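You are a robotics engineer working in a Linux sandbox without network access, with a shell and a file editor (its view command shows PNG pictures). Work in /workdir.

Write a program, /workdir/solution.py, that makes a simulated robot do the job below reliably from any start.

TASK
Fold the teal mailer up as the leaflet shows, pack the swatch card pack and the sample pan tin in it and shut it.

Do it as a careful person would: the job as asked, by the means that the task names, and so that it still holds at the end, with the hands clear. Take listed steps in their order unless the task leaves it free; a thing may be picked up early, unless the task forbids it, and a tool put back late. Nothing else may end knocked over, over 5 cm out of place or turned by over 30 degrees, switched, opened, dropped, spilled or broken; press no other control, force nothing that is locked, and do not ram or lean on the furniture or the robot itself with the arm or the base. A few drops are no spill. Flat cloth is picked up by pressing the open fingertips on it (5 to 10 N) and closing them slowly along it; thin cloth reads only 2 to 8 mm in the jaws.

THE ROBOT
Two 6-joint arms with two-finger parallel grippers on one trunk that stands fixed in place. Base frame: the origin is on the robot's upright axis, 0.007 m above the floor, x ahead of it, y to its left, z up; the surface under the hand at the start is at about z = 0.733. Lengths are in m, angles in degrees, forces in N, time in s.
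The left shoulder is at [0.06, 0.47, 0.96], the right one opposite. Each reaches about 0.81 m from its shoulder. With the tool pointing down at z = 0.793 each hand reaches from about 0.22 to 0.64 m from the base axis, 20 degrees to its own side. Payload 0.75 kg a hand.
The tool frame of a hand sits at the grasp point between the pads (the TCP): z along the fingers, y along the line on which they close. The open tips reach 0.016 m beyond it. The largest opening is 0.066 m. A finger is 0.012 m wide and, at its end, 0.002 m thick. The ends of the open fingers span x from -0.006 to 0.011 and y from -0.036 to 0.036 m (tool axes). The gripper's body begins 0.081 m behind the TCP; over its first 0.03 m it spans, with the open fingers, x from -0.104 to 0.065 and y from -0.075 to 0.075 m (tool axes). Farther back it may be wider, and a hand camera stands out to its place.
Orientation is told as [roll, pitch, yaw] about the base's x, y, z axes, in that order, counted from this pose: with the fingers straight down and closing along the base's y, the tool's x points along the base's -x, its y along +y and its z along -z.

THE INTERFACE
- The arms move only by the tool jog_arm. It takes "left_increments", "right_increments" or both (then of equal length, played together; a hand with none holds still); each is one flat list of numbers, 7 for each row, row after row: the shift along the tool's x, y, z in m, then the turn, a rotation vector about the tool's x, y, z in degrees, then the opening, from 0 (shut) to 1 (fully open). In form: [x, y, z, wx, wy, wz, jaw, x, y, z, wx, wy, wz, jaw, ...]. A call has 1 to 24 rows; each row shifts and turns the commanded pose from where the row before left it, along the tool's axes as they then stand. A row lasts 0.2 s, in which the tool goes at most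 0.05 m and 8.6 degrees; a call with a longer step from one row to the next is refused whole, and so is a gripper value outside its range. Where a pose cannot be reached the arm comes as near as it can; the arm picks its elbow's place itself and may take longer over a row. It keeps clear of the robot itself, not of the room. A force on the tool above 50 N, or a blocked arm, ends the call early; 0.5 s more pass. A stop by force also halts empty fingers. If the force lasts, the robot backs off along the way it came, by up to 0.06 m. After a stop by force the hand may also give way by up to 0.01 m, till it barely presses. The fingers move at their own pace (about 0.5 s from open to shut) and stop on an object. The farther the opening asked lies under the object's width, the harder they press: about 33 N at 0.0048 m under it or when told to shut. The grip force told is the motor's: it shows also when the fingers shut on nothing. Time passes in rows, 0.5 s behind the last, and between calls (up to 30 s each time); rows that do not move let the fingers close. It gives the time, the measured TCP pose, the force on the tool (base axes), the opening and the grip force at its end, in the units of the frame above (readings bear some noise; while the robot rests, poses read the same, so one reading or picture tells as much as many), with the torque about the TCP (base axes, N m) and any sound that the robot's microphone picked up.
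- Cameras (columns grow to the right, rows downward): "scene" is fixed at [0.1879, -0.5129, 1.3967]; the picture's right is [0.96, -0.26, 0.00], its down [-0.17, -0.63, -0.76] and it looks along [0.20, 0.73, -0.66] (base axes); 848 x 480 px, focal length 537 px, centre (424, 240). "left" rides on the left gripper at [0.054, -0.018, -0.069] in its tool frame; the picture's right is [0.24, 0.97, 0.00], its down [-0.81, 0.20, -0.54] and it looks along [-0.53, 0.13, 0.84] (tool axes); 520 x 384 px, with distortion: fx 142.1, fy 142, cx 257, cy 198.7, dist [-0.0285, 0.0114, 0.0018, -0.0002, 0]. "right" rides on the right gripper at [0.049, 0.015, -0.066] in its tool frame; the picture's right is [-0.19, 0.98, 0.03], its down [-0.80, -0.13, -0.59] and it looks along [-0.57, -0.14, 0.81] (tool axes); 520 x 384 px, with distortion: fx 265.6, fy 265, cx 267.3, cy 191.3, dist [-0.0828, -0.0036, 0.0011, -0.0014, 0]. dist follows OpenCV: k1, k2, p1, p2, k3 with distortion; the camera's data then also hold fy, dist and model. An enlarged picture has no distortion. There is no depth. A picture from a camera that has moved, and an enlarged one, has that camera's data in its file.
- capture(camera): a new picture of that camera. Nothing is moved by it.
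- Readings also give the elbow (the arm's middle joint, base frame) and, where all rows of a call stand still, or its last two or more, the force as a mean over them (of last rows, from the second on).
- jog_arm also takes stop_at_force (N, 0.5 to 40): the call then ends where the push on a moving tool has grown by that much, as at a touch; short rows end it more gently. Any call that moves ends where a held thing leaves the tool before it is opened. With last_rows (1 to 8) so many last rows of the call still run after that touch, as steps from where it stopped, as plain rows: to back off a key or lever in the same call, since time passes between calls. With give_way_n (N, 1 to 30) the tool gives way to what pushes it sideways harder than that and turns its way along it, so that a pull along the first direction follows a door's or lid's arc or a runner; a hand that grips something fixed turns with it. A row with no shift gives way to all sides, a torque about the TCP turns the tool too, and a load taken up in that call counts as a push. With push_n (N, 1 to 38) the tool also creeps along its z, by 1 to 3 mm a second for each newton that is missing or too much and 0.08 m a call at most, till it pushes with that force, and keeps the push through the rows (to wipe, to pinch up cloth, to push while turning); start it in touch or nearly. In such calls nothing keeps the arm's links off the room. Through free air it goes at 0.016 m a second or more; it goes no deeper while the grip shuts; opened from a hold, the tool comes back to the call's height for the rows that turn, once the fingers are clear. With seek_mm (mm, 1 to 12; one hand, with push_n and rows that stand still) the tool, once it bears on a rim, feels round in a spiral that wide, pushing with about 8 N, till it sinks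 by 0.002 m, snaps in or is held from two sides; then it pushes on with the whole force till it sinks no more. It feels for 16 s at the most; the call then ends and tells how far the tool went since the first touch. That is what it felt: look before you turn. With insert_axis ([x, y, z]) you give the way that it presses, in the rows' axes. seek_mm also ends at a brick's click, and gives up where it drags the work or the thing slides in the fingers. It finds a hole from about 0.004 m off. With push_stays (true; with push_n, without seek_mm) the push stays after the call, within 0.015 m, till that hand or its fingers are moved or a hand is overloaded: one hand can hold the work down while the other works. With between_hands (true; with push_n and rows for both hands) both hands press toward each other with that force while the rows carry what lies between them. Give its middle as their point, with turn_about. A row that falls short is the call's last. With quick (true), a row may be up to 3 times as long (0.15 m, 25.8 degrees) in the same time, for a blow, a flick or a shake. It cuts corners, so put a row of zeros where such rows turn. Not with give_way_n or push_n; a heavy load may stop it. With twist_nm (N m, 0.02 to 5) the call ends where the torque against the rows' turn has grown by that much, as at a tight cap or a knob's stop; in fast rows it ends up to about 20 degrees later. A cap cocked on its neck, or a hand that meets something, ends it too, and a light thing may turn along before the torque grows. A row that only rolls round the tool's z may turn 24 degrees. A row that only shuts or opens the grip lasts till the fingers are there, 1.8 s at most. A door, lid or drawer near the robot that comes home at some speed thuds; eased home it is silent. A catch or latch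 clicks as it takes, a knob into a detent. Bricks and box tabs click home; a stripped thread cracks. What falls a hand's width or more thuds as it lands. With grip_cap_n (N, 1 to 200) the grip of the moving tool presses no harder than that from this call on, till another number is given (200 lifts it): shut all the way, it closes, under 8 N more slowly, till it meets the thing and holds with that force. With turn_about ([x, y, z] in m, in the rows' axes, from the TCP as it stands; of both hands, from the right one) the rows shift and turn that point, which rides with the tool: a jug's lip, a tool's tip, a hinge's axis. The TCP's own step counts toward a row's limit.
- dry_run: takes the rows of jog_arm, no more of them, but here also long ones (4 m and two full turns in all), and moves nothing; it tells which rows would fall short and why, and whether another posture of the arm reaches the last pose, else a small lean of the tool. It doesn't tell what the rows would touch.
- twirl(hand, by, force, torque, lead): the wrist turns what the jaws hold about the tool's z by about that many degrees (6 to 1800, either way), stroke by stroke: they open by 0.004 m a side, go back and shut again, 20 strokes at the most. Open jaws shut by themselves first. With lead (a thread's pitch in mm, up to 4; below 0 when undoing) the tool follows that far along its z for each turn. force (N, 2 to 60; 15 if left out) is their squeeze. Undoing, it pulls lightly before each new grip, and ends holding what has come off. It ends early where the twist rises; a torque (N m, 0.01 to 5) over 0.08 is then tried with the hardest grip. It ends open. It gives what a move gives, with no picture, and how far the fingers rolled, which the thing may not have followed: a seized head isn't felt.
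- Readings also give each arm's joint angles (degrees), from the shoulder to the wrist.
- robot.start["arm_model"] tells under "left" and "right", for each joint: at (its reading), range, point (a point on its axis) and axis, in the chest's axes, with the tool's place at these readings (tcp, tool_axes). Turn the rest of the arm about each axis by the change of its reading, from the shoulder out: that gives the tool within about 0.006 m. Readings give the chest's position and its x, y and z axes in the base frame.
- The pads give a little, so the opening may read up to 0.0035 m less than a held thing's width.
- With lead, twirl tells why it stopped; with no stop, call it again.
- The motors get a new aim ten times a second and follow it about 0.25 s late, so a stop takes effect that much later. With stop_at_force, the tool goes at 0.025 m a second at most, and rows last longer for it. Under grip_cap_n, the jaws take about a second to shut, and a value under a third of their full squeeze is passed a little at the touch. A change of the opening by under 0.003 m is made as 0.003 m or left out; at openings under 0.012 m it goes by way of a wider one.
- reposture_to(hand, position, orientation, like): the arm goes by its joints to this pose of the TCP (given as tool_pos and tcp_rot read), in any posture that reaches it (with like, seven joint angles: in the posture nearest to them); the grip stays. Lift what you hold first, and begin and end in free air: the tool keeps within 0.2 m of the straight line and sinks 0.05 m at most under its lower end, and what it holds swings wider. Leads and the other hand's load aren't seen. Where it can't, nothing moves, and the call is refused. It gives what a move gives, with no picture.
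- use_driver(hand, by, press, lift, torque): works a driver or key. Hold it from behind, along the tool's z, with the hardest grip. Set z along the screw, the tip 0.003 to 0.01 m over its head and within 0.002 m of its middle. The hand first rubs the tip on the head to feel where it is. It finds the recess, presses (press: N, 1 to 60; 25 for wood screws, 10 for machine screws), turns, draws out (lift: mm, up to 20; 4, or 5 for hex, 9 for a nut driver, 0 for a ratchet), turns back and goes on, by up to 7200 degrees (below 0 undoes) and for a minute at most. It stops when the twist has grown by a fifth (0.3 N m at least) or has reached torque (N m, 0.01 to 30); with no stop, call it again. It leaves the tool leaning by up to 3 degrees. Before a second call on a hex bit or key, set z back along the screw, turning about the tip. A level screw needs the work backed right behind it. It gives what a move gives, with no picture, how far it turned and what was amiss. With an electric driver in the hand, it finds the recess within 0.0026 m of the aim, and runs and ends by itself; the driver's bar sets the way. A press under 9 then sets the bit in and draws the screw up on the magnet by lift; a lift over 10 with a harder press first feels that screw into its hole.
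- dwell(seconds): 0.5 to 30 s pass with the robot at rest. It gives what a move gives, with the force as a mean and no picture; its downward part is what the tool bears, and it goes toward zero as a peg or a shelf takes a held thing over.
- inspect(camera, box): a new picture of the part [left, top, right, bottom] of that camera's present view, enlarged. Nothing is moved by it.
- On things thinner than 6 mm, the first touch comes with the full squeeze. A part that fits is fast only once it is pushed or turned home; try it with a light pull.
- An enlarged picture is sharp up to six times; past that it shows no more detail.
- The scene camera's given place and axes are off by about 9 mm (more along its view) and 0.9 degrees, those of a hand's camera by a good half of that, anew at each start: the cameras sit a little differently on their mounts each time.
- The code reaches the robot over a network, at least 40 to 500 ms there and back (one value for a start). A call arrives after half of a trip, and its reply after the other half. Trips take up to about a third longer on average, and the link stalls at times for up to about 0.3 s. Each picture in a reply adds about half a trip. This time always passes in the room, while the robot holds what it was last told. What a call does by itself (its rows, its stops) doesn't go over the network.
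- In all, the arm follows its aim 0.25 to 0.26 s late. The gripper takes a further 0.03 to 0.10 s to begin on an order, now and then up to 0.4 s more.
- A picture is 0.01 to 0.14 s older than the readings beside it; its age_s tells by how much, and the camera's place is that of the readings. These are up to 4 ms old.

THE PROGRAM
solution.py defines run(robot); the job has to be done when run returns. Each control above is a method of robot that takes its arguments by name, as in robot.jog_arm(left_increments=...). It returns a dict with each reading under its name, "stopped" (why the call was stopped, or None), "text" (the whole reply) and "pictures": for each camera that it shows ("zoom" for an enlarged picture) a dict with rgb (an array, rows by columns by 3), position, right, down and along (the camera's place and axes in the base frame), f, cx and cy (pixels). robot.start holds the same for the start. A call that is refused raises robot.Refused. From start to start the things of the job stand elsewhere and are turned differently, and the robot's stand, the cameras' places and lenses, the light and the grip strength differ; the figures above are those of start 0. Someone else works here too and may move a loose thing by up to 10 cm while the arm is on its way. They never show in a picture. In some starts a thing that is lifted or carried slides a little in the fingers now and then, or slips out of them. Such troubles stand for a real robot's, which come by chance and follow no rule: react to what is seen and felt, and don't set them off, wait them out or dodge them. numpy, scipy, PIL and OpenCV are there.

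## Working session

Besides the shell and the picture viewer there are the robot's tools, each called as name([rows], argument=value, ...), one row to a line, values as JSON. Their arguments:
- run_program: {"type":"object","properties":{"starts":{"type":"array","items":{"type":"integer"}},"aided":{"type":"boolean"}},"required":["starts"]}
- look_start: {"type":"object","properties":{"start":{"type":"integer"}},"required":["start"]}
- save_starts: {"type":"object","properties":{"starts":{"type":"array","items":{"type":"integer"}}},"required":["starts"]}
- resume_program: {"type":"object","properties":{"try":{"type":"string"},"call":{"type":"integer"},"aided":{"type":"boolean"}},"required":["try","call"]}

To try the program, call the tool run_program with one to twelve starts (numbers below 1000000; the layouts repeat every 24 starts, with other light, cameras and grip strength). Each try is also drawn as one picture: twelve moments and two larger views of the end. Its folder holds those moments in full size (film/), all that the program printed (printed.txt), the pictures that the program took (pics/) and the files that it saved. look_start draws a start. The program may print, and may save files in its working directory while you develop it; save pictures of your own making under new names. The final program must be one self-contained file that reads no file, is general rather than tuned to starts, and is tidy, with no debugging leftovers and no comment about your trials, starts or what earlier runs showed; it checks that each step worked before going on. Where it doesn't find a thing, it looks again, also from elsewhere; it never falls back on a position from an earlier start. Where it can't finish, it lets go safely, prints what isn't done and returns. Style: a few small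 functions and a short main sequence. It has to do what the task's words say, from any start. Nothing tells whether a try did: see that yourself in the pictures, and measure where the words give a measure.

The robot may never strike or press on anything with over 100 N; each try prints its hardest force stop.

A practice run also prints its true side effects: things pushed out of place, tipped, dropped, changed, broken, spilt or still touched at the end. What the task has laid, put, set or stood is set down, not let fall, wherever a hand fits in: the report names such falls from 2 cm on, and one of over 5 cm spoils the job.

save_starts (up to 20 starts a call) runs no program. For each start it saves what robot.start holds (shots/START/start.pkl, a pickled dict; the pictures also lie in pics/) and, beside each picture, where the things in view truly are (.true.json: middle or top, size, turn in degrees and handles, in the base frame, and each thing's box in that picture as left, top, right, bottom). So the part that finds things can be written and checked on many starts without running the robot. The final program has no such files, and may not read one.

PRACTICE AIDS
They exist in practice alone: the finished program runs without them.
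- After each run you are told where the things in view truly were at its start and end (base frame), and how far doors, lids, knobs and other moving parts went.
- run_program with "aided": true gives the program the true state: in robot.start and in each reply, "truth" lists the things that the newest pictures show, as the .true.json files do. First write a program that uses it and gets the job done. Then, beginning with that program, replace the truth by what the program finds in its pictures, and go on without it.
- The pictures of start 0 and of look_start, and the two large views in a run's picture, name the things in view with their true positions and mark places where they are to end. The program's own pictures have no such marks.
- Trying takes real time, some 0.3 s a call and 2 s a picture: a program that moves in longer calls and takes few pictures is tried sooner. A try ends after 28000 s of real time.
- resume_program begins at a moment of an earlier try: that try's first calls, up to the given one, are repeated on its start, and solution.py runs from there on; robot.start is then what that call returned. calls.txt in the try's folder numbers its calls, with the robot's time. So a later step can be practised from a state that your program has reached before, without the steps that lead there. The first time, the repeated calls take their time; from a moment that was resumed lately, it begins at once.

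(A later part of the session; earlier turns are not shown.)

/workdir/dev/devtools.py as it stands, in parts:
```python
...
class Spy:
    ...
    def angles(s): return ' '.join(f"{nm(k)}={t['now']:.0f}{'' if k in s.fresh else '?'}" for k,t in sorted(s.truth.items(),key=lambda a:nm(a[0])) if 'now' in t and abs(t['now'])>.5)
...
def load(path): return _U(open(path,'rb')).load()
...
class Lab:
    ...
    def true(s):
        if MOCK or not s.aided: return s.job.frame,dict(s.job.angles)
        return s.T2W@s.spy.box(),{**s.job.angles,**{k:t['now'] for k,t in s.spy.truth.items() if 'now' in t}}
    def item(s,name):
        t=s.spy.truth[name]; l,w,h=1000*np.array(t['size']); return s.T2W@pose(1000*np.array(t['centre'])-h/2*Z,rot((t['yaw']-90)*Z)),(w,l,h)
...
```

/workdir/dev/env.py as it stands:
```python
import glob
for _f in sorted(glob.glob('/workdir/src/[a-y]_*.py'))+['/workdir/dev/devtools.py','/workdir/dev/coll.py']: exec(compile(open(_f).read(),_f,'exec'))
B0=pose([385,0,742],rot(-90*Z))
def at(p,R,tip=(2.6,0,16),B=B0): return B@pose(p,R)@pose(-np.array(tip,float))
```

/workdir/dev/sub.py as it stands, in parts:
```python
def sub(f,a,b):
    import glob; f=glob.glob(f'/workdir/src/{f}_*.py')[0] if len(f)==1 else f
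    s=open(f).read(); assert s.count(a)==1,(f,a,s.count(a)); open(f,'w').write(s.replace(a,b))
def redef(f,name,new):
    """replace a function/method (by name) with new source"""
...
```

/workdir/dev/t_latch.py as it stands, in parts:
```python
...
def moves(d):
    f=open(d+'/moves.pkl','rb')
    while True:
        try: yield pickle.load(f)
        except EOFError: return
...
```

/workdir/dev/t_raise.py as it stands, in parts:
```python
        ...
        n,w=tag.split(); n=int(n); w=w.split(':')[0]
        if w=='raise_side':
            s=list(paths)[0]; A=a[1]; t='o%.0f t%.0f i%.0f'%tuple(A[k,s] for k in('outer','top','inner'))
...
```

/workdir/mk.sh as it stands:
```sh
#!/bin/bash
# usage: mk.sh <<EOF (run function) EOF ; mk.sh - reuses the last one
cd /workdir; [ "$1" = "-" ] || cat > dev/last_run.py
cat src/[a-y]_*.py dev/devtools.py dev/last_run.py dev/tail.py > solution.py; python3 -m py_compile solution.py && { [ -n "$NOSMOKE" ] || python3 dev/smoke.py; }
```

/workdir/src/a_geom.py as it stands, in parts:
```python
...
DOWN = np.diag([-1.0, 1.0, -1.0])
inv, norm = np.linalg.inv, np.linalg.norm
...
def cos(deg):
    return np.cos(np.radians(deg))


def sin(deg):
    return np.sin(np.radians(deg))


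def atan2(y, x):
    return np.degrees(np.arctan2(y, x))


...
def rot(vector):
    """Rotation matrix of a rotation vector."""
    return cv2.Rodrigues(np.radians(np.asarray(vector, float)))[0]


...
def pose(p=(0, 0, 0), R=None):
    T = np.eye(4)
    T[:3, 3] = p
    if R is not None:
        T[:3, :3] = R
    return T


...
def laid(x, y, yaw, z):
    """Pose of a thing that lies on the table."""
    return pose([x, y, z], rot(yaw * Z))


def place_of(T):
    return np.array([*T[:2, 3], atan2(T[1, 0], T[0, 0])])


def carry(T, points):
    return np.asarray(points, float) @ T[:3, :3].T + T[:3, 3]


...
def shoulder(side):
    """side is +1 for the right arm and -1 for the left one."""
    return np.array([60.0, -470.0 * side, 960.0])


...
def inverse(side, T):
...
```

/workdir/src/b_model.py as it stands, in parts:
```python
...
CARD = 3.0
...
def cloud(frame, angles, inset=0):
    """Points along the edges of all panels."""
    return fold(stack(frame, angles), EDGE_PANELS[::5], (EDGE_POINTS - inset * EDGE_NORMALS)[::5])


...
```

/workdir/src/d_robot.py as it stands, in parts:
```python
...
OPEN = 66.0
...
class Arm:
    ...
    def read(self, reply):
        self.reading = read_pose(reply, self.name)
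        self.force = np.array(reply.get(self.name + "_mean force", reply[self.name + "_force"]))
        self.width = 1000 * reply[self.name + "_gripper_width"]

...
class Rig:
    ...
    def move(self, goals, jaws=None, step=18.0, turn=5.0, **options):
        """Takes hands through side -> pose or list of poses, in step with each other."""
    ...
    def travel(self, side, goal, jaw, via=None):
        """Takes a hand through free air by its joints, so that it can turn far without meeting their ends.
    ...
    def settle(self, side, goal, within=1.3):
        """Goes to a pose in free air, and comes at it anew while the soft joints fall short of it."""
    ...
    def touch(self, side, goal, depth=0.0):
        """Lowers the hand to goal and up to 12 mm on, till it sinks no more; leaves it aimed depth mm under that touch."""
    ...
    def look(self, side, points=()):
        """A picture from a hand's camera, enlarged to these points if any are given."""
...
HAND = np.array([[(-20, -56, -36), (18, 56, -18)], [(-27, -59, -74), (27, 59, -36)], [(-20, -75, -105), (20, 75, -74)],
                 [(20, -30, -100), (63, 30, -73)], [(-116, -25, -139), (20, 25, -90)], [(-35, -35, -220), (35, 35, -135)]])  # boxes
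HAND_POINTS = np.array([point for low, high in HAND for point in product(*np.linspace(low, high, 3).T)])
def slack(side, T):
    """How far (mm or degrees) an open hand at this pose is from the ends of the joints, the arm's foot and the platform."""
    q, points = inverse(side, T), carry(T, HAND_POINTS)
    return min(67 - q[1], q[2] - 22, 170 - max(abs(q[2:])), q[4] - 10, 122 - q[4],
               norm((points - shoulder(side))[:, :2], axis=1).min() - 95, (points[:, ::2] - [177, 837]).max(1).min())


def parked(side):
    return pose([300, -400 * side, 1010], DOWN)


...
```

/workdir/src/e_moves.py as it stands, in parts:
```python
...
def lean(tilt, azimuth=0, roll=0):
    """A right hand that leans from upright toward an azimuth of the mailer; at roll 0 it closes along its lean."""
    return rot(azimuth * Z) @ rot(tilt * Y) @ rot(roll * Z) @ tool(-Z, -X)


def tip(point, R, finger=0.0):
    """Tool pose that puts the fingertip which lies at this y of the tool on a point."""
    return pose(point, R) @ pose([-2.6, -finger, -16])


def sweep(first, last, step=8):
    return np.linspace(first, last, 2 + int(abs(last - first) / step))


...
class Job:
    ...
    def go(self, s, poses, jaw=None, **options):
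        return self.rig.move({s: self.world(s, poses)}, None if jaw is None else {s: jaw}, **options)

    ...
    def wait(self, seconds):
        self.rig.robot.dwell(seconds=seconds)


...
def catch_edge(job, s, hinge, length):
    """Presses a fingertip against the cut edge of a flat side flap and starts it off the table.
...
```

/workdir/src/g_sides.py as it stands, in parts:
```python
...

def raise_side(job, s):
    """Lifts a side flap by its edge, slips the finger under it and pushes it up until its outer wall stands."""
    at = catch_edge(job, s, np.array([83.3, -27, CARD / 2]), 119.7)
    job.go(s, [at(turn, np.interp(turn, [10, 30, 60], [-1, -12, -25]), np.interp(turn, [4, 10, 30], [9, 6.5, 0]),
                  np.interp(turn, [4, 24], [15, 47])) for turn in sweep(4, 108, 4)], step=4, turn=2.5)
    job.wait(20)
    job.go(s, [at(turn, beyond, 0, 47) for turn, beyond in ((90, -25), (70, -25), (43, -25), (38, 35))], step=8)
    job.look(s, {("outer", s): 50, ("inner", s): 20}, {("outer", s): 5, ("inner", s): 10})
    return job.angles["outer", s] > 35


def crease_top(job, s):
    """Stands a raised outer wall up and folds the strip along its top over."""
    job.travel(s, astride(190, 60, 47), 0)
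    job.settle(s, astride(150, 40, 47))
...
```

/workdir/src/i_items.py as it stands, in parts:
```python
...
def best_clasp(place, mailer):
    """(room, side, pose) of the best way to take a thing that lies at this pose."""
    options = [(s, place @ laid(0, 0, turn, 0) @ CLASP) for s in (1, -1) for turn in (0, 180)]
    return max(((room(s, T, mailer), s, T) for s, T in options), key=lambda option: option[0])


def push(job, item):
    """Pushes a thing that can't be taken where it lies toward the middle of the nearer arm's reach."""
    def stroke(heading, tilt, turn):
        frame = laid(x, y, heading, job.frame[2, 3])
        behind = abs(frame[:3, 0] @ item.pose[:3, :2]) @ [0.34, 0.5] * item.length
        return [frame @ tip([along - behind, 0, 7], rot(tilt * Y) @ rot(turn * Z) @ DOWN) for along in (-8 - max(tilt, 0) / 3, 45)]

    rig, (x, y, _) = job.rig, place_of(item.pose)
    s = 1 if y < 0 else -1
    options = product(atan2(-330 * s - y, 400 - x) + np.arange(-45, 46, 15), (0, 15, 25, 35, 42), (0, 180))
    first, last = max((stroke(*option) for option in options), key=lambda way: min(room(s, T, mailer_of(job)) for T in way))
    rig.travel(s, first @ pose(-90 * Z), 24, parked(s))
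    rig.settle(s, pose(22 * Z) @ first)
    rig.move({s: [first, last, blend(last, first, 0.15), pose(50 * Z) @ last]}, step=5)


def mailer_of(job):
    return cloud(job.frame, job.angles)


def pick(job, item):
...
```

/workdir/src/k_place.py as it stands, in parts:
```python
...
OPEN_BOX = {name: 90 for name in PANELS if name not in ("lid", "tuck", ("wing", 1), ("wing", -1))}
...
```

```bash
cd /workdir && cat dev/t4.py | head -40; cat dev/sub.py; cat src/a_geom.py | sed -n 55,114p; python3 - <<'E'
import pickle,sys,numpy as np
exec(open('dev/env.py').read()) if False else None
src=''.join(open(f).read() for f in sorted(__import__('glob').glob('src/[a-y]_*.py'))); exec(src)
np.set_printoptions(precision=2,suppress=True)
f=open('runs/071_start9/moves.pkl','rb')
while True:
    tag,paths,hands,b,a=pickle.load(f)
    if tag.startswith('632'):
        for T,j in paths[1]: print(T[:3,3],slack(1,T))
        print(T,inverse(1,T)); P=carry(T,HAND_POINTS); print([ (carry(T,np.array(list(product(*zip(l,h))))).min(0)) for l,h in HAND]); break
print(pickle.load(open('shots/9/start.pkl','rb'))['chest position'])
E
```

```text
import re,pickle
exec(open('src/a_geom.py').read())
np.set_printoptions(precision=0,suppress=True,linewidth=200)
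out=pickle.load(open('runs/017_start23/probe.pkl','rb'))
def boxes(j):
    h=j*33
    b={'rail':((-20,-75,-105),(20,75,-74)),'body':((-40,-25,-135),(20,25,-86)),'d405':((-116,-22,-139),(-63,22,-94)),'cam':((40,-30,-95),(63,30,-73)),'wrist':((-35,-35,-220),(35,35,-135))}
    for s in(1,-1):
        for n,(x0,x1,y0,y1,z0,z1) in enumerate([(-5,9,0,7,0,16),(-12,13,2,15,-18,0),(-20,18,4,23,-36,-18),(-27,27,6,26,-74,-36)]):
            b[f'f{n}{s}']=((x0,min(s*(h+y0),s*(h+y1)),z0),(x1,max(s*(h+y0),s*(h+y1)),z1))
    return b
def pts(lo,hi):
    g=np.stack(np.meshgrid(*[np.linspace(a,b,int((b-a)/6)+2) for a,b in zip(lo,hi)]),-1).reshape(-1,3); return g
def dist(p,lo,hi): return norm(np.maximum(np.maximum(np.array(lo)-p,p-np.array(hi)),0),axis=1).min()
for o in out:
    m=re.search(r'right hand.*\(row (\d+): ([^;]*); short by ([\d.]+)',o[5])
    if not m or 'left hand' in o[5]: continue
    T=o[2][int(m[1])-1].copy()
    if o[0]=='hb' and 'body' in m[2]:
        T[0,3]+=1000*float(m[3])
        d=sorted((round(dist(carry(T,pts(*b)),(-500,-900,700),(170,900,830))),k) for k,b in boxes(1).items())
        print('hb',d[:3])
    if 'other' in m[2]:
        T[1,3]-=1000*float(m[3]); D=inv(o[1][0])@T
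        d=sorted((round(dist(carry(D,pts(*b)),*c)),k,l) for k,b in boxes(o[4]).items() for l,c in boxes(o[3]).items())
        print('hh',d[:3],(T-o[1][0])[:3,3],o[3],o[4])
for o in out:
    if o[0]=='hh' and 'every' in o[5]:
        d=min((round(dist(carry(inv(o[1][0])@T,pts(*b)),*c)),k,l) for T in o[2][-6:] for k,b in boxes(o[4]).items() for l,c in boxes(o[3]).items()); print('free',d,end=' ')
def sub(f,a,b):
    import glob; f=glob.glob(f'/workdir/src/{f}_*.py')[0] if len(f)==1 else f
    s=open(f).read(); assert s.count(a)==1,(f,a,s.count(a)); open(f,'w').write(s.replace(a,b))
def redef(f,name,new):
    """replace a function/method (by name) with new source"""
    import glob,ast; f=glob.glob(f'/workdir/src/{f}_*.py')[0] if len(f)==1 else f
    s=open(f).read(); L=s.split('\n'); n=[x for x in ast.walk(ast.parse(s)) if isinstance(x,(ast.FunctionDef,ast.ClassDef)) and x.name==name]; assert len(n)==1,(f,name,len(n))
    a,b=n[0].lineno-1,n[0].end_lineno
    if not new:
        while b<len(L) and not L[b].strip(): b+=1
    L[a:b]=new.strip('\n').split('\n') if new else []; open(f,'w').write('\n'.join(L))
def nudge(six):
    """Pose of a shift and a rotation vector."""
    return pose(six[:3], rot(six[3:6]))


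def laid(x, y, yaw, z):
    """Pose of a thing that lies on the table."""
    return pose([x, y, z], rot(yaw * Z))


def place_of(T):
    return np.array([*T[:2, 3], atan2(T[1, 0], T[0, 0])])


def carry(T, points):
    return np.asarray(points, float) @ T[:3, :3].T + T[:3, 3]


def blend(A, B, s):
    return pose(A[:3, 3] + s * (B[:3, 3] - A[:3, 3]), A[:3, :3] @ rot(s * rotvec(A[:3, :3].T @ B[:3, :3])))


# ---------------------------------------------------------------- the arms' kinematics

UPPER_ARM, FOREARM, WRIST_TO_TCP = np.array([59.55, 0, 300]), 300.0, 199.7
FLANGE = np.array([[0, 0, 1.0], [0, 1, 0], [-1, 0, 0]])


def shoulder(side):
    """side is +1 for the right arm and -1 for the left one."""
    return np.array([60.0, -470.0 * side, 960.0])


def forward(side, q):
    R = rot(side * q[0] * Z) @ rot(q[1] * Y)
    elbow = shoulder(side) + R @ UPPER_ARM
    R = R @ rot((q[2] - 90) * Y)
    wrist = elbow + R[:, 0] * FOREARM
    R = R @ rot(side * q[3] * X) @ rot(q[4] * Y) @ rot(side * q[5] * X)
    return pose(wrist + R[:, 0] * WRIST_TO_TCP, R @ FLANGE)


def inverse(side, T):
    d = T[:3, 3] - T[:3, 2] * WRIST_TO_TCP - shoulder(side)
    upper = norm(UPPER_ARM)
    span = min(norm(d), upper + FOREARM - 1e-3)
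    at_shoulder, at_wrist = (np.degrees(np.arccos((a * a + span * span - b * b) / (2 * a * span)))
                             for a, b in ((upper, FOREARM), (FOREARM, upper)))
    heading, rise = atan2(d[1], d[0]), atan2(d[2], norm(d[:2]))
    lean, dip = 90 - rise - at_shoulder - atan2(UPPER_ARM[0], UPPER_ARM[2]), at_wrist - rise
    R = (rot(heading * Z) @ rot(dip * Y)).T @ T[:3, :3] @ FLANGE.T
    return np.array([side * heading, lean, dip + 90 - lean, side * atan2(R[1, 0], -R[2, 0]),
                     atan2(norm(R[1:, 0]), R[0, 0]), side * atan2(R[0, 1], R[0, 2])])


def read_pose(reply, name):
    R = Rotation.from_euler("xyz", reply[name + "_tcp_rot"], degrees=True).as_matrix()
    return pose(1000 * np.array(reply[name + "_tool_pos"]), R @ DOWN)


[ 227.8  -364.75  813.48] 41.48211792849375
[ 215.8  -363.74  804.5 ] 32.74757546434978
[ 203.8  -362.72  795.52] 20.7462347364104
[ 191.8  -361.7   786.55] 8.74489400847105
[ 179.8  -360.69  777.57] -3.256446719468329
[ 179.8  -360.69  777.57] -3.256446719468329
[[  -0.74    0.08   -0.67  179.8 ]
 [   0.06    1.      0.06 -360.69]
 [   0.67    0.     -0.74  777.57]
 [   0.      0.      0.      1.  ]] [ 21.18  23.84 137.59  20.    59.14   9.37]
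[array([ 173.74, -419.78,  777.56]), array([ 178.83, -425.35,  786.26]), array([ 208.  , -442.61,  819.18]), array([ 179.29, -394.97,  845.2 ]), array([ 222.89, -400.73,  766.83]), array([ 240.94, -410.19,  854.48])]
[0.0, -0.0, 0.9599]
```

View /workdir/shots/9/pics/000_scene.png

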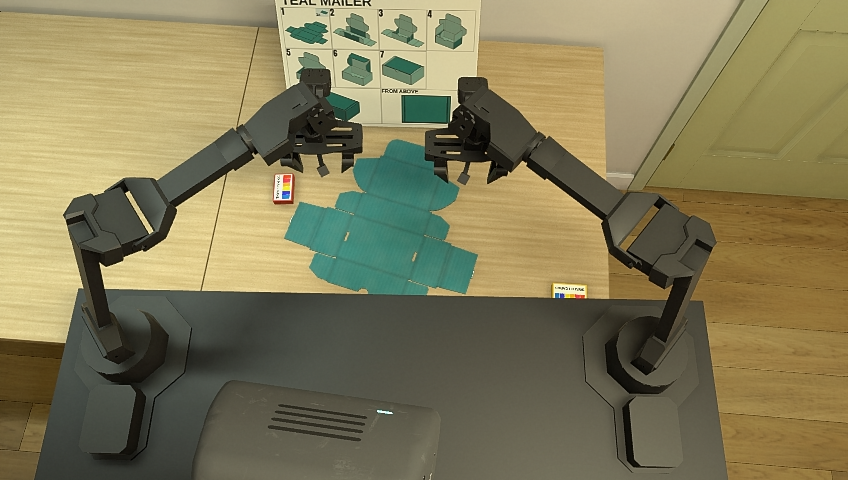

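```bash
cd /workdir && cat dev/t_items.py | head -30; grep -n "HAND\|slack(\|room(" src/*.py | cut -c1-150; head -16 src/a_geom.py; python3 - <<'E'
import json,glob
for n in (9,33,0,5):
    try:
        for t in json.load(open(glob.glob(f'/workdir/shots/{n}/**/000_scene.true.json',recursive=True)[0])):
            if 'mailer' not in t['name']: print(n,t['name'],t.get('centre'),t.get('size'),t.get('yaw'))
    except Exception as e: print(n,repr(e))
E
```

```text
exec(open('/workdir/dev/env.py').read())
import sys
src=open('/workdir/src/c_vision.py').read()
a=src.index('def fit_item'); b=src.index('CELL = 8'); src=src[a:b].replace('item.match > 0.65','item.match > 0').replace('items[:2]','items')
variants={'raw':src,
 'chroma':src.replace("for c in (colours, LABEL_COLOURS))","for c in (c/(c.max(1,keepdims=True)+15) for c in (colours, LABEL_COLOURS)))"),
 'half':src.replace("for c in (colours, LABEL_COLOURS))","for c in (c/(c.max(1,keepdims=True)+100) for c in (colours, LABEL_COLOURS)))")}
D=[]
for n in range(12):
    f=open(f'runs/064_start{n}/over.pkl','rb'); L=[]
    while True:
        try: L.append(pickle.load(f))
        except EOFError: break
    D+=[(n,L[0])]+[(n,d) for d in (L[-3:-1] if n in(6,9) else [])]
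for name,s in variants.items():
    exec(s); out=[]
    for n,d in D:
        V=[]
        for lens,P,side in d['views']: v=View(lens); v.pose=P; V.append(v)
        I=find_items(V,d['frame'][2,3]); m=[]; err=0
        for T,_ in d['items']:
            c=[i for i in I if norm((i.pose-T)[:2,3])<15]; m.append(c[0].match if c else 0); err=max(err,norm((c[0].pose-T)[:2,3]) if c else 0)
        fl=[i.match for i in I if all(norm((i.pose-T)[:2,3])>=15 for T,_ in d['items'])]
        out.append(f'{n}:{100*min(m):.0f}/{100*max(fl,default=0):.0f}/{err:.0f}')
    print(name,*out)
src/d_robot.py:226:HAND = np.array([[(-20, -56, -36), (18, 56, -18)], [(-27, -59, -74), (27, 59, -36)], [(-20, -75, -105), (20, 75, -74)],
src/d_robot.py:228:HAND_POINTS = np.array([point for low, high in HAND for point in product(*np.linspace(low, high, 3).T)])
src/d_robot.py:231:def slack(side, T):
src/d_robot.py:233:    q, points = inverse(side, T), carry(T, HAND_POINTS)
src/d_robot.py:245:    return max((pose(u * way) @ T for u in np.arange(0, 0.8, 0.03)), key=lambda T: min(slack(side, T), 2))
src/i_items.py:6:def room(s, T, mailer):
src/i_items.py:10:        return min(slack(s, T), np.maximum(HAND[:, 0] - points, points - HAND[:, 1]).max(2).min())
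src/i_items.py:17:    return max(((room(s, T, mailer), s, T) for s, T in options), key=lambda option: option[0])
src/i_items.py:30:    first, last = max((stroke(*option) for option in options), key=lambda way: min(room(s, T, mailer_of(job)) for T in way))
src/k_place.py:6:LOW_HANDS = np.vstack([plane_grid(np.arange(*xs, 6), np.arange(*ys, 6), 0).reshape(-1, 3) for xs, ys in (
src/k_place.py:8:HANDY = (abs(TABLE_GRID[..., 0] - 450) < 170) & (abs(norm(abs(TABLE_GRID[..., :2]) - shoulder(-1)[:2], axis=2) - 420) < 160)
src/k_place.py:24:        away = distance_to(np.vstack([swept, carry(work, LOW_HANDS)]))
src/k_place.py:29:                spots = TABLE_GRID[HANDY & (away > 60) & (inland > 48) & (distance_to(other.pose[None, :3, 3]) > 110)]
src/k_place.py:52:        T = max(options, key=lambda T: room(s, T, cloud(work, OPEN_BOX)))
src/k_place.py:78:    return list(takewhile(lambda frame: slack(s, frame @ held) > 0, frames))
src/k_place.py:99:    s, T = max(slots, key=lambda slot: len(reached(*slot, path)) + min(slack(slot[0], frame @ slot[1]) for frame in path) / 1000)
import re
from collections import namedtuple
from contextlib import suppress
from itertools import product, takewhile

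import cv2
import numpy as np
from scipy.optimize import least_squares
from scipy.spatial.transform import Rotation

# ---------------------------------------------------------------- geometry (mm and degrees throughout)

X, Y, Z = np.eye(3)
DOWN = np.diag([-1.0, 1.0, -1.0])
inv, norm = np.linalg.inv, np.linalg.norm

9 TypeError("string indices must be integers, not 'str'")
33 TypeError("string indices must be integers, not 'str'")
0 TypeError("string indices must be integers, not 'str'")
5 TypeError("string indices must be integers, not 'str'")
```

```bash
cd /workdir && cat src/k_place.py
```

```text
# ---------------------------------------------------------------- making room and bringing the mailer to hand

WORKPLACE = (378, -20, -91), (388, 8, -89)  # between these x, y and yaw both hands reach all of the mailer
PIVOT = pose([0, 45, 0])
OPEN_BOX = {name: 90 for name in PANELS if name not in ("lid", "tuck", ("wing", 1), ("wing", -1))}
LOW_HANDS = np.vstack([plane_grid(np.arange(*xs, 6), np.arange(*ys, 6), 0).reshape(-1, 3) for xs, ys in (
    ((-276, 128), (-140, 152)), ((-345, 346), (-24, 25)), ((140, 179), (122, 181)))])  # where they pass low while folding
HANDY = (abs(TABLE_GRID[..., 0] - 450) < 170) & (abs(norm(abs(TABLE_GRID[..., :2]) - shoulder(-1)[:2], axis=2) - 420) < 160)


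def route(start, middle, goal):
    """Poses that shift the mailer's pivot to a spot, turn it there and shift it on to its goal."""
    first, last = place_of(start @ PIVOT), place_of(goal @ PIVOT)
    last[2] = first[2] + wrap(last[2] - first[2])
    keys = np.array([first, [*middle, first[2]], [*middle, last[2]], last])
    steps = [v for a, b in zip(keys, keys[1:]) for v in np.linspace(a, b, int(norm((b - a) / [10, 10, 3]) + 0.9), endpoint=False)]
    return np.array([laid(*v, start[2, 3]) for v in steps + [last]]) @ inv(PIVOT)


def plan(job, top):
    """The mailer's way to the place of work, as far as the leaflet allows; that place; and [(thing, spot)] to move first."""
    def weigh(work, path):
        swept = np.vstack([carry(T, rim) for T in path])
        away = distance_to(np.vstack([swept, carry(work, LOW_HANDS)]))
        cost = len(path) + 8 * max(16 - leaflet[cells(swept)].min(), 0) + 8 * max(70 - inland[cells((path @ PIVOT)[:, :3, 3])].min(), 0)
        moves = []
        for item, other in (job.items, job.items[::-1]):
            if away[cells(carry(item.pose, 1.2 * item.length * LABEL))].min() < 8 or hemmed(item, work):
                spots = TABLE_GRID[HANDY & (away > 60) & (inland > 48) & (distance_to(other.pose[None, :3, 3]) > 110)]
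                efforts = norm(spots[:, :2] - item.pose[:2, 3], axis=1) / 10 + np.maximum(80 - inland[cells(spots)], 0) / 3
                cost += 15 + efforts.min(initial=1000)
                moves += [(item, spots[efforts.argmin()])] if len(spots) else []
        return cost, path, work, moves

    def hemmed(item, work):
        return best_clasp(item.pose, cloud(work, OPEN_BOX))[0] < 4 < best_clasp(item.pose, cloud(work, {}))[0]

    inland, leaflet = distance_to(~top), distance_to(~top & (TABLE_GRID[..., 0] > 520))
    rim = cloud(np.eye(4), job.angles)
    rim, options = rim[rim[:, 2] < 30], []
    for y in {np.clip(job.frame[1, 3], -20, 20), -15, 15}:
        work = laid(385 if inland[cells(np.array([330, y]))] > 45 else 398, y, -90, job.frame[2, 3])
        goal = max((pose(-back * X) @ work for back in range(0, 86, 5)), key=lambda T: min(leaflet[cells(carry(T, rim))].min(), 16))
        middles = [*product(range(310, 421, 22), range(-160, 161, 40)), *((T @ PIVOT)[:2, 3] for T in (job.frame, goal))]
        options += [weigh(work, route(job.frame, middle, goal)) for middle in middles]
    return min(options, key=lambda option: option[0])[1:]


def move_aside(job, item, spot, work):
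    if s := pick(job, item):
        options = [laid(*spot[:2], yaw, job.frame[2, 3]) @ CLASP for yaw in range(0, 360, 15)]
        T = max(options, key=lambda T: room(s, T, cloud(work, OPEN_BOX)))
        job.rig.travel(s, pose(42 * Z) @ T, 0)
        if holds_item(job, s):
            set_down(job, s, T, 60 * Z)


def probe(job, s, T):
    """Presses the shut fingertips down at a pose on the mailer. Gives the height at which they stop."""
    job.rig.move({s: job.frame @ pose(14 * Z) @ T}, {s: 0})
    job.rig.settle(s, job.frame @ pose(7 * Z) @ T)
    job.rig.move({s: [job.frame @ pose(-1.5 * Z) @ T] * 2}, step=2)
    return job.hand(s)[2, 3]


def enter_slot(job, s, T):
    """Feels about a pose on the mailer till the shut fingertips sink into the slot there. Gives their pose in it, or None."""
    beside = probe(job, s, pose(-8 * X) @ T)
    if any(probe(job, s, pose(dx * X) @ T) < beside - 1.5 for dx in (0.3, -1.2, 1.8, 0.3, -2.7, 3.3, -4.2, 4.8)):
        return pose((beside - 3.6 - T[2, 3]) * Z) @ T


def near(A, B, mm, degrees):
    return (abs(place_of(inv(A) @ B)) < [mm, mm, degrees]).all()


def reached(s, held, frames):
    return list(takewhile(lambda frame: slack(s, frame @ held) > 0, frames))


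def slide(job, s, T, frames):
    """Takes the mailer through poses by the fingertips in its slot, making up for their play as the pictures show it."""
    rig, held = job.rig, T
    for part in (*np.array_split(frames, 1 + len(frames) // 8), *[frames[-1:]] * 6):
        if not (part := reached(s, held, part)) or near(job.frame, frames[-1], 3, 1.2):
            break
        rig.move({s: [frame @ held for frame in part]}, step=6, turn=3)
        job.frame = track_mailer([rig.look_from_scene(), rig.look(s)], part[-1], job.angles)
        held = inv(job.frame) @ rig.arms[s].aim
        if norm((held - T)[:3, 3]) > 16:
            return
    rig.move({s: job.frame @ T}, step=3, turn=3)


def drag(job, path):
    """Slides the mailer along a path by a slot of its base, as far as one arm reaches."""
    rig = job.rig
    slots = [(s, tip([76.75 * x, 0, -0.5], tool(-Z, e * X))) for s, x, e in product((1, -1), repeat=3)]
    s, T = max(slots, key=lambda slot: len(reached(*slot, path)) + min(slack(slot[0], frame @ slot[1]) for frame in path) / 1000)
    if not (frames := reached(s, T, path)):
        raise Trouble("the mailer lies out of reach")
    rig.travel(s, in_reach(s, job.frame @ pose(120 * Z) @ T), OPEN, parked(s))
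    if job.locate(rig.look(s)) and norm((job.frame - path[0])[:2, 3]) < 15:
        if (held := enter_slot(job, s, T)) is not None:
            slide(job, s, held, frames)
        job.shift(s, 60 * Z, step=6)


def set_out(job):
    """Brings the mailer to where both hands can work on it, with the things to pack out of the way."""
    for attempt in range(14):
        views = look_for_items(job)
        covered = (panel_at(carry(inv(job.frame), TABLE_GRID)) > 0) | (distance_to(np.array([item.pose[:3, 3] for item in job.items])) < 40)
        path, work, moves = plan(job, table_top(views, job.frame[2, 3], covered))
        if moves:
            move_aside(job, *moves[0], work)
        elif not near(path[-1], job.frame, 8 + attempt / 2, 2.5 + attempt / 5):
            drag(job, path)
        else:
            return
    raise Trouble("the mailer couldn't be brought within reach of both hands")
```

```bash
cd /workdir && python3 - <<'E'
exec(open('dev/sub.py').read())
s=open('src/d_robot.py').read()
a=s.index('HAND = np.array'); b=s.index('def parked')
s=s[:a]+'''@cache
def hand_boxes(jaw):
    """Boxes round the fingers from their tips up, the rail, the cameras and the wrist; and points all over them."""
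    boxes = np.array([[(x0, -y, z0), (x1, y, z1)] for x0, x1, y, z0, z1 in (
        (-5, 9, jaw / 2 + 7, 0, 16), (-12, 13, jaw / 2 + 15, -18, 0), (-20, 18, jaw / 2 + 23, -36, -18), (-27, 27, jaw / 2 + 26, -74, -36),
        (-20, 20, 75, -105, -74), (20, 63, 30, -100, -73), (-116, 20, 25, -139, -90), (-35, 35, 35, -220, -135))])
    return boxes, np.array([point for low, high in boxes for point in product(*np.linspace(low, high, 3).T)])


def slack(side, T, jaw=OPEN):
    """How far (mm or degrees) a hand at this pose is from the ends of the joints, the arm's foot and the platform."""
    q, points = inverse(side, T), carry(T, hand_boxes(jaw)[1])
    return min(67 - q[1], q[2] - 22, 170 - max(abs(q[2:])), q[4] - 10, 122 - q[4],
               norm((points - shoulder(side))[:, :2], axis=1).min() - 95, (points[:, ::2] - [177, 837]).max(1).min())


'''+s[b:]
open('src/d_robot.py','w').write(s)
sub('a','from itertools','from functools import cache\nfrom itertools')
redef('i','room','''
def room(s, T, mailer, jaw=OPEN):
    """How much a hand has to spare on its way down to a pose, at the robot and at these points of the mailer."""
    def spare(T):
        points = carry(inv(T), mailer)[:, None]
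        return min(slack(s, T, jaw), np.maximum(boxes[:, 0] - points, points - boxes[:, 1]).max(2).min())

    boxes = hand_boxes(jaw)[0][2:]
    return min(spare(pose(z * Z) @ T) for z in (0, 35, 70))
''')
redef('i','push','''
def push(job, item):
    """Pushes a thing that can't be taken where it lies toward the middle of the nearer arm's reach."""
    def stroke(heading, tilt, turn, gap):
        frame = laid(x, y, heading, job.frame[2, 3])
        behind = abs(frame[:3, 0] @ item.pose[:3, :2]) @ [0.34, 0.5] * item.length
        ends = [frame @ tip([along - behind, 0, 19], rot(tilt * Y) @ rot(turn * Z) @ DOWN) for along in (-gap, 45)]
        return min(1 + gap / 8, *(room(s, T, mailer, 0) for T in ends)), *ends

    rig, mailer, (x, y, _) = job.rig, mailer_of(job), place_of(item.pose)
    s = 1 if y < 0 else -1
    headings = atan2(-330 * s - y, 400 - x) + np.array([0, 15, -15, 30, -30, 45, -45])
    options = product(headings, (0, 15, 26, 36, 44), (90, -90), (24, 12, 7, 4, 1, -5))
    _, first, last = max((stroke(*option) for option in options), key=lambda way: way[0])
    rig.travel(s, pose(30 * Z) @ first @ pose(-50 * Z), 0, parked(s))
    rig.settle(s, pose(14 * Z) @ first)
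    rig.touch(s, first, 1.5)
    way = (last - first)[:3, 3]
    rig.move({s: [pose(offset) @ rig.arms[s].aim for offset in (way, 0.85 * way + 4 * Z, way + 50 * Z)]}, step=5)
''')
redef('g','raise_side','''
def raise_side(job, s):
    """Lifts a side flap by its edge, leans the finger till it slips under the flap, and pushes that up till its outer wall stands."""
    def under(turn, radius):
        return tip([83.3 + radius * cos(turn), -27, CARD / 2 + radius * sin(turn)], lean(50), -OPEN / 2)

    at = catch_edge(job, s, np.array([148.1, -27, CARD / 2]), 54.9)
    job.go(s, [at(turn, -1, 9) for turn in sweep(10, 32)] + [at(32, -1, 9, tilt) for tilt in sweep(15, 50, 4)], step=3, turn=3)
    job.go(s, [under(turn, np.interp(turn, [16, 36, 80, 108], [101, 104, 104, 98])) for turn in sweep(18, 108, 4)], step=5)
    job.wait(20)
    job.go(s, [under(turn, radius) for turn, radius in ((90, 98), (70, 98), (43, 98), (38, 155))], step=8)
    job.look(s, {("outer", s): 50, ("top", s): 16, ("inner", s): 5}, {("outer", s): 5, ("top", s): 5, ("inner", s): 10})
    return job.angles["outer", s] > 35
''')
E
cat > dev/t_push.py <<'E'
exec(open('/workdir/dev/env.py').read())
import json,glob,time
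src=open('src/i_items.py').read(); a=src.index('def push'); b=src.index('    rig.travel(s, pose(30 * Z) @ first')
exec(src[a:b]+'    return _,first,last\n')
class J: pass
seen=set()
for f in sorted(glob.glob('shots/*/**/*scene*.true.json',recursive=True),key=lambda f:int(f.split('/')[1])):
    d=json.load(open(f)); d=d['things'] if isinstance(d,dict) else d
    for t in d:
        if 'pack' in t['name'] or 'tin' in t['name']:
            l,w,h=1000*np.array(t['size']); c=1000*np.array(t['centre'])
            it=J(); it.pose=pose(c-h/2*Z,rot((t['yaw']-90)*Z)); it.length=l
            job=J(); job.rig=None; job.frame=laid(385,0,-90,it.pose[2,3]); job.angles=OPEN_BOX
            sp=best_clasp(it.pose,cloud(laid(385,3000,0,0),{}))[0]
            if sp<3:
                t0=time.time(); r,A,B=push(job,it)
                print(f.split('/')[1],t['name'][:6],c.round(),round(t['yaw']),np.round([l,w,h]),round(sp),'| %.1f'%r,carry(A,[2.6,0,16]).round(),(B-A)[:2,3].round(),'tilt %.0f'%np.degrees(np.arccos(-A[2,2])),'%.1fs'%(time.time()-t0))
E
python3 dev/t_push.py 2>&1 | tail -30
```

```text
2 sample [622. 142. 739.] -36 [67. 42. 17.] -3 | 2.5 [658. 112. 750.] [-43.  37.] tilt 36 0.6s
9 swatch [ 209. -367.  747.] 87 [71. 47. 16.] -27 | 0.8 [ 183. -365.  758.] [46. -3.] tilt 44 0.6s
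26 sample [622. 142. 739.] -36 [67. 42. 17.] -3 | 2.5 [658. 112. 750.] [-43.  37.] tilt 36 0.6s
33 swatch [ 209. -367.  747.] 87 [71. 47. 16.] -27 | 0.8 [ 183. -365.  758.] [46. -3.] tilt 44 0.6s
50 sample [622. 142. 739.] -36 [67. 42. 17.] -3 | 2.5 [658. 112. 750.] [-43.  37.] tilt 36 0.6s
74 sample [622. 142. 739.] -36 [67. 42. 17.] -3 | 2.5 [658. 112. 750.] [-43.  37.] tilt 36 0.6s
```

```bash
cd /workdir && python3 - <<'E'
exec(open('dev/sub.py').read())
sub('i',"for T in ends)), *ends","for T in ends)) - tilt / 10, *ends")
E
python3 dev/t_push.py | head -2; cat dev/last_run.py; ./mk.sh - 2>&1 | tail -3
```

```text
2 sample [622. 142. 739.] -36 [67. 42. 17.] -3 | -1.1 [658. 112. 750.] [-43.  37.] tilt 36 0.6s
9 swatch [ 209. -367.  747.] 87 [71. 47. 16.] -27 | -2.2 [ 189. -366.  758.] [40. -3.] tilt 26 0.6s
def run(robot):
    L=Lab(robot); L.stages(); _fh(L.job)
smoke ok 518
```

```bash
cd /workdir && python3 - <<'E'
exec(open('dev/sub.py').read())
sub('i',"min(1 + gap / 8, *","min(gap / 2 - 2, *")
sub('i',"(24, 12, 7, 4, 1, -5)","(14, 9, 6, 4, 2, 0, -4)")
E
python3 dev/t_push.py | head -2; ./mk.sh - 2>&1 | tail -3
```

```text
2 sample [622. 142. 739.] -36 [67. 42. 17.] -3 | -0.8 [659. 110. 750.] [-45.  38.] tilt 36 0.7s
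9 swatch [ 209. -367.  747.] 87 [71. 47. 16.] -27 | -4.5 [ 182. -365.  758.] [47. -3.] tilt 26 0.7s
smoke ok 518
```

run_program(starts=[1,2,4,5,6,9,12,14,16,17,21,7], aided=true)

```text
start 1: the program ran to its end; ended at 2268 s after 755 calls; force stops 0; side effects: none; picture: runs/072_start1/film.png
truly, at the start (base frame, m): teal mailer middle [0.429, -0.034, 0.733], turned 112.0 degrees; swatch card pack middle [0.364, -0.287, 0.74], turned -146.0 degrees; teal mailer inside top [0.426, -0.036, 0.735], turned 112.0 degrees; sample pan tin middle [0.34, 0.25, 0.741], turned -175.0 degrees; teal mailer right inner wall middle [0.363, 0.129, 0.733], turned to -0.0 degrees (shut 90.0, open 0.0); teal mailer right wall top middle [0.375, 0.1, 0.733], turned to -0.0 degrees (shut 90.0, open 0.0); teal mailer right outer wall middle [0.387, 0.07, 0.733], turned to -0.0 degrees (shut 90.0, open 0.0); teal mailer right front ear middle [0.464, 0.09, 0.733], turned to -0.0 degrees (shut 90.0, open 0.0); teal mailer right back ear middle [0.318, 0.031, 0.733], turned to 0.0 degrees (shut 90.0, open 0.0); teal mailer front wall middle [0.504, -0.004, 0.733], turned to 0.0 degrees (shut 90.0, open 0.0); teal mailer left lid wing middle [0.316, -0.181, 0.733], turned to 0.0 degrees (shut 90.0, open 0.0); teal mailer right lid wing middle [0.246, -0.008, 0.733], turned to 0.0 degrees (shut 90.0, open 0.0); teal mailer back wall middle [0.354, -0.065, 0.733], turned to -0.0 degrees (shut 90.0, open 0.0); teal mailer lid middle [0.281, -0.094, 0.733], turned to -0.0 degrees (shut 90.0, open 0.0); teal mailer left back ear middle [0.394, -0.159, 0.733], turned to 0.0 degrees (shut 90.0, open 0.0); teal mailer tuck flap middle [0.212, -0.122, 0.733],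 turned to -0.0 degrees (shut 90.0, open 0.0)
truly, at the end (base frame, m): teal mailer middle [0.386, -0.01, 0.733], turned -85.0 degrees; teal mailer inside top [0.39, -0.01, 0.735], turned -85.0 degrees; teal mailer right wall top middle [0.392, -0.09, 0.791], turned to 93.4 degrees (shut 90.0, open 0.0); teal mailer right front ear middle [0.363, -0.093, 0.761], turned to 89.4 degrees (shut 90.0, open 0.0); teal mailer right outer wall middle [0.392, -0.093, 0.763], turned to 89.5 degrees (shut 90.0, open 0.0); teal mailer left wall top middle [0.379, 0.07, 0.791], turned to 89.2 degrees (shut 90.0, open 0.0); teal mailer right inner wall middle [0.392, -0.086, 0.763], turned to 85.9 degrees (shut 90.0, open 0.0); teal mailer right lid wing middle [0.393, -0.082, 0.768], turned to 89.6 degrees (shut 90.0, open 0.0); teal mailer left outer wall middle [0.379, 0.073, 0.763], turned to 89.5 degrees (shut 90.0, open 0.0); teal mailer left lid wing middle [0.381, 0.062, 0.768], turned to 88.9 degrees (shut 90.0, open 0.0)
truly, parts that move: teal mailer right inner wall turns from 90 (shut) to 0 (open) degrees: -0 at the start, -0 to 109.8 on the way, 85.9 at the end; teal mailer right wall top turns from 90 (shut) to 0 (open) degrees: -0 at the start, -0 to 98 on the way, 93.4 at the end; teal mailer right outer wall turns from 90 (shut) to 0 (open) degrees: -0 at the start, -0.1 to 90.8 on the way, 89.5 at the end; teal mailer right front ear turns from 90 (shut) to 0 (open) degrees: -0 at the start, -24.5 to 150.7 on the way, 89.4 at the end; teal mailer right back ear turns from 90 (shut) to 0 (open) degrees: 0 at the start, -23.2 to 140.9 on the way, 89.5 at the end; teal mailer front wall turns from 90 (shut) to 0 (open) degrees: 0 at the start, 0 to 145.2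 on the way, 89.4 at the end; teal mailer left lid wing turns from 90 (shut) to 0 (open) degrees: 0 at the start, 0 to 149.2 on the way, 88.9 at the end; teal mailer right lid wing turns from 90 (shut) to 0 (open) degrees: 0 at the start, 0 to 150.9 on the way, 89.6 at the end

start 2: the program ran to its end; ended at 2513 s after 829 calls; force stops 0; side effects: none; picture: runs/072_start2/film.png
truly, at the start (base frame, m): teal mailer middle [0.408, -0.108, 0.732], turned -176.0 degrees; swatch card pack middle [0.268, -0.359, 0.74], turned -142.0 degrees; teal mailer inside top [0.408, -0.112, 0.734], turned -176.0 degrees; sample pan tin middle [0.622, 0.142, 0.739], turned -36.0 degrees; teal mailer front wall middle [0.402, -0.028, 0.732], turned to 0.0 degrees (shut 90.0, open 0.0); teal mailer left front ear middle [0.505, -0.022, 0.732], turned to -0.0 degrees (shut 90.0, open 0.0); teal mailer right front ear middle [0.3, -0.036, 0.732], turned to -0.0 degrees (shut 90.0, open 0.0); teal mailer tuck flap middle [0.424, -0.342, 0.732], turned to -0.0 degrees (shut 90.0, open 0.0); teal mailer left outer wall middle [0.52, -0.1, 0.732], turned to -0.0 degrees (shut 90.0, open 0.0); teal mailer right outer wall middle [0.296, -0.115, 0.732], turned to -0.0 degrees (shut 90.0, open 0.0); teal mailer left wall top middle [0.552, -0.098, 0.732], turned to -0.0 degrees (shut 90.0, open 0.0); teal mailer lid middle [0.419, -0.267, 0.732], turned to -0.0 degrees (shut 90.0, open 0.0); teal mailer right lid wing middle [0.326, -0.273, 0.732], turned to 0.0 degrees (shut 90.0, open 0.0); teal mailer right wall top middle [0.263, -0.117, 0.732], turned to -0.0 degrees (shut 90.0, open 0.0); teal mailer left inner wall middle [0.584, -0.096, 0.732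], turned to -0.0 degrees (shut 90.0, open 0.0); teal mailer left lid wing middle [0.512, -0.261, 0.732], turned to 0.0 degrees (shut 90.0, open 0.0)
truly, at the end (base frame, m): teal mailer middle [0.389, 0.013, 0.732], turned -86.0 degrees; teal mailer left wall top middle [0.384, 0.093, 0.79], turned to 93.1 degrees (shut 90.0, open 0.0); teal mailer left outer wall middle [0.383, 0.096, 0.762], turned to 89.5 degrees (shut 90.0, open 0.0); teal mailer left inner wall middle [0.384, 0.089, 0.762], turned to 86.2 degrees (shut 90.0, open 0.0); teal mailer left lid wing middle [0.385, 0.085, 0.767], turned to 90.1 degrees (shut 90.0, open 0.0); teal mailer right wall top middle [0.395, -0.067, 0.79], turned to 91.1 degrees (shut 90.0, open 0.0); teal mailer right front ear middle [0.366, -0.069, 0.76], turned to 89.4 degrees (shut 90.0, open 0.0); teal mailer right outer wall middle [0.395, -0.07, 0.762], turned to 89.5 degrees (shut 90.0, open 0.0); teal mailer right inner wall middle [0.395, -0.063, 0.762], turned to 88.2 degrees (shut 90.0, open 0.0); teal mailer right lid wing middle [0.395, -0.059, 0.767], turned to 90.0 degrees (shut 90.0, open 0.0)
truly, parts that move: teal mailer front wall turns from 90 (shut) to 0 (open) degrees: 0 at the start, 0 to 143.9 on the way, 89.3 at the end; teal mailer left front ear turns from 90 (shut) to 0 (open) degrees: -0 at the start, -20.1 to 139.6 on the way, 89.4 at the end; teal mailer right front ear turns from 90 (shut) to 0 (open) degrees: -0 at the start, -20.8 to 146.3 on the way, 89.4 at the end; teal mailer tuck flap turns from 90 (shut) to 0 (open) degrees: -0 at the start, -0 to 125.8 on the way, 88 at the end; teal mailer left outer wall turns from 90 (shut) to 0 (open) degrees: -0 at the start, -0 to 90.4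 on the way, 89.5 at the end; teal mailer right outer wall turns from 90 (shut) to 0 (open) degrees: -0 at the start, -0.1 to 90.6 on the way, 89.5 at the end; teal mailer left wall top turns from 90 (shut) to 0 (open) degrees: -0 at the start, -0.1 to 99.7 on the way, 93.1 at the end; teal mailer lid turns from 90 (shut) to 0 (open) degrees: -0 at the start, -3.4 to 91.5 on the way, 91.5 at the end

start 4: the program ran to its end; ended at 2834 s after 907 calls; force stops 0; side effects: post box front is still touched; picture: runs/072_start4/film.png
truly, at the start (base frame, m): teal mailer middle [0.317, -0.022, 0.744], turned -102.0 degrees; swatch card pack middle [0.321, -0.299, 0.751], turned 167.0 degrees; teal mailer inside top [0.32, -0.023, 0.746], turned -102.0 degrees; sample pan tin middle [0.419, 0.239, 0.753], turned 152.0 degrees; teal mailer right back ear middle [0.373, -0.138, 0.744], turned to 0.0 degrees (shut 90.0, open 0.0); teal mailer right lid wing middle [0.454, -0.146, 0.744], turned to 0.0 degrees (shut 90.0, open 0.0); teal mailer right wall top middle [0.287, -0.164, 0.744], turned to -0.0 degrees (shut 90.0, open 0.0); teal mailer right outer wall middle [0.294, -0.132, 0.744], turned to -0.0 degrees (shut 90.0, open 0.0); teal mailer right inner wall middle [0.281, -0.195, 0.744], turned to -0.0 degrees (shut 90.0, open 0.0); teal mailer back wall middle [0.395, -0.039, 0.744], turned to -0.0 degrees (shut 90.0, open 0.0); teal mailer left wall top middle [0.346, 0.12, 0.744], turned to -0.0 degrees (shut 90.0, open 0.0); teal mailer left outer wall middle [0.339, 0.088, 0.744], turned to -0.0 degrees (shut 90.0, open 0.0); teal mailer left inner wall middle [0.352, 0.151, 0.744], turned to -0.0 degrees (shut 90.0, open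 0.0); teal mailer lid middle [0.473, -0.054, 0.744], turned to -0.0 degrees (shut 90.0, open 0.0); teal mailer left front ear middle [0.26, 0.094, 0.744], turned to -0.0 degrees (shut 90.0, open 0.0); teal mailer left back ear middle [0.415, 0.062, 0.744], turned to 0.0 degrees (shut 90.0, open 0.0)
truly, at the end (base frame, m): teal mailer middle [0.393, -0.011, 0.744], turned -90.0 degrees; swatch card pack middle [0.301, -0.302, 0.751], turned -149.0 degrees; teal mailer inside top [0.397, -0.011, 0.746], turned -90.0 degrees; sample pan tin middle [0.469, 0.324, 0.753], turned -90.0 degrees; teal mailer front wall middle [0.339, -0.011, 0.773], turned to 86.6 degrees (shut 90.0, open 0.0); teal mailer left front ear middle [0.362, 0.071, 0.773], turned to 85.2 degrees (shut 90.0, open 0.0); teal mailer left back ear middle [0.426, 0.072, 0.775], turned to 81.4 degrees (shut 90.0, open 0.0); teal mailer left outer wall middle [0.393, 0.101, 0.745], turned to 0.2 degrees (shut 90.0, open 0.0); teal mailer back wall middle [0.448, -0.011, 0.773], turned to 82.7 degrees (shut 90.0, open 0.0); teal mailer right front ear middle [0.362, -0.092, 0.773], turned to 87.4 degrees (shut 90.0, open 0.0); teal mailer left wall top middle [0.393, 0.134, 0.745], turned to -0.1 degrees (shut 90.0, open 0.0); teal mailer right lid wing middle [0.458, -0.104, 0.852], turned to 0.1 degrees (shut 90.0, open 0.0); teal mailer lid middle [0.458, -0.011, 0.852], turned to 0.0 degrees (shut 90.0, open 0.0); teal mailer right inner wall middle [0.393, -0.104, 0.807], turned to 71.4 degrees (shut 90.0, open 0.0); teal mailer left lid wing middle [0.458, 0.082, 0.852], turned to 0.0 degrees (shut 90.0, open 0.0); teal mailer right back ear middle [0.425, -0.093, 0.775], turned to 84.2 degrees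 (shut 90.0, open 0.0)
truly, parts that move: teal mailer right back ear turns from 90 (shut) to 0 (open) degrees: 0 at the start, -17.6 to 141 on the way, 84.2 at the end; teal mailer right lid wing turns from 90 (shut) to 0 (open) degrees: 0 at the start, 0 to 0.1 on the way, 0.1 at the end; teal mailer right wall top turns from 90 (shut) to 0 (open) degrees: -0 at the start, -0 to 68.8 on the way, 36.9 at the end; teal mailer right outer wall turns from 90 (shut) to 0 (open) degrees: -0 at the start, -0.4 to 90.5 on the way, 52 at the end; teal mailer right inner wall turns from 90 (shut) to 0 (open) degrees: -0 at the start, -0 to 119.6 on the way, 71.4 at the end; teal mailer back wall turns from 90 (shut) to 0 (open) degrees: -0 at the start, -0 to 86.1 on the way, 82.7 at the end; teal mailer left wall top turns from 90 (shut) to 0 (open) degrees: -0 at the start, -0.1 to -0 on the way, -0.1 at the end; teal mailer left outer wall turns from 90 (shut) to 0 (open) degrees: -0 at the start, -0 to 0.9 on the way, 0.2 at the end

start 5: the program ran to its end; ended at 2944 s after 905 calls; force stops 0; side effects: post box front is still touched; picture: runs/072_start5/film.png
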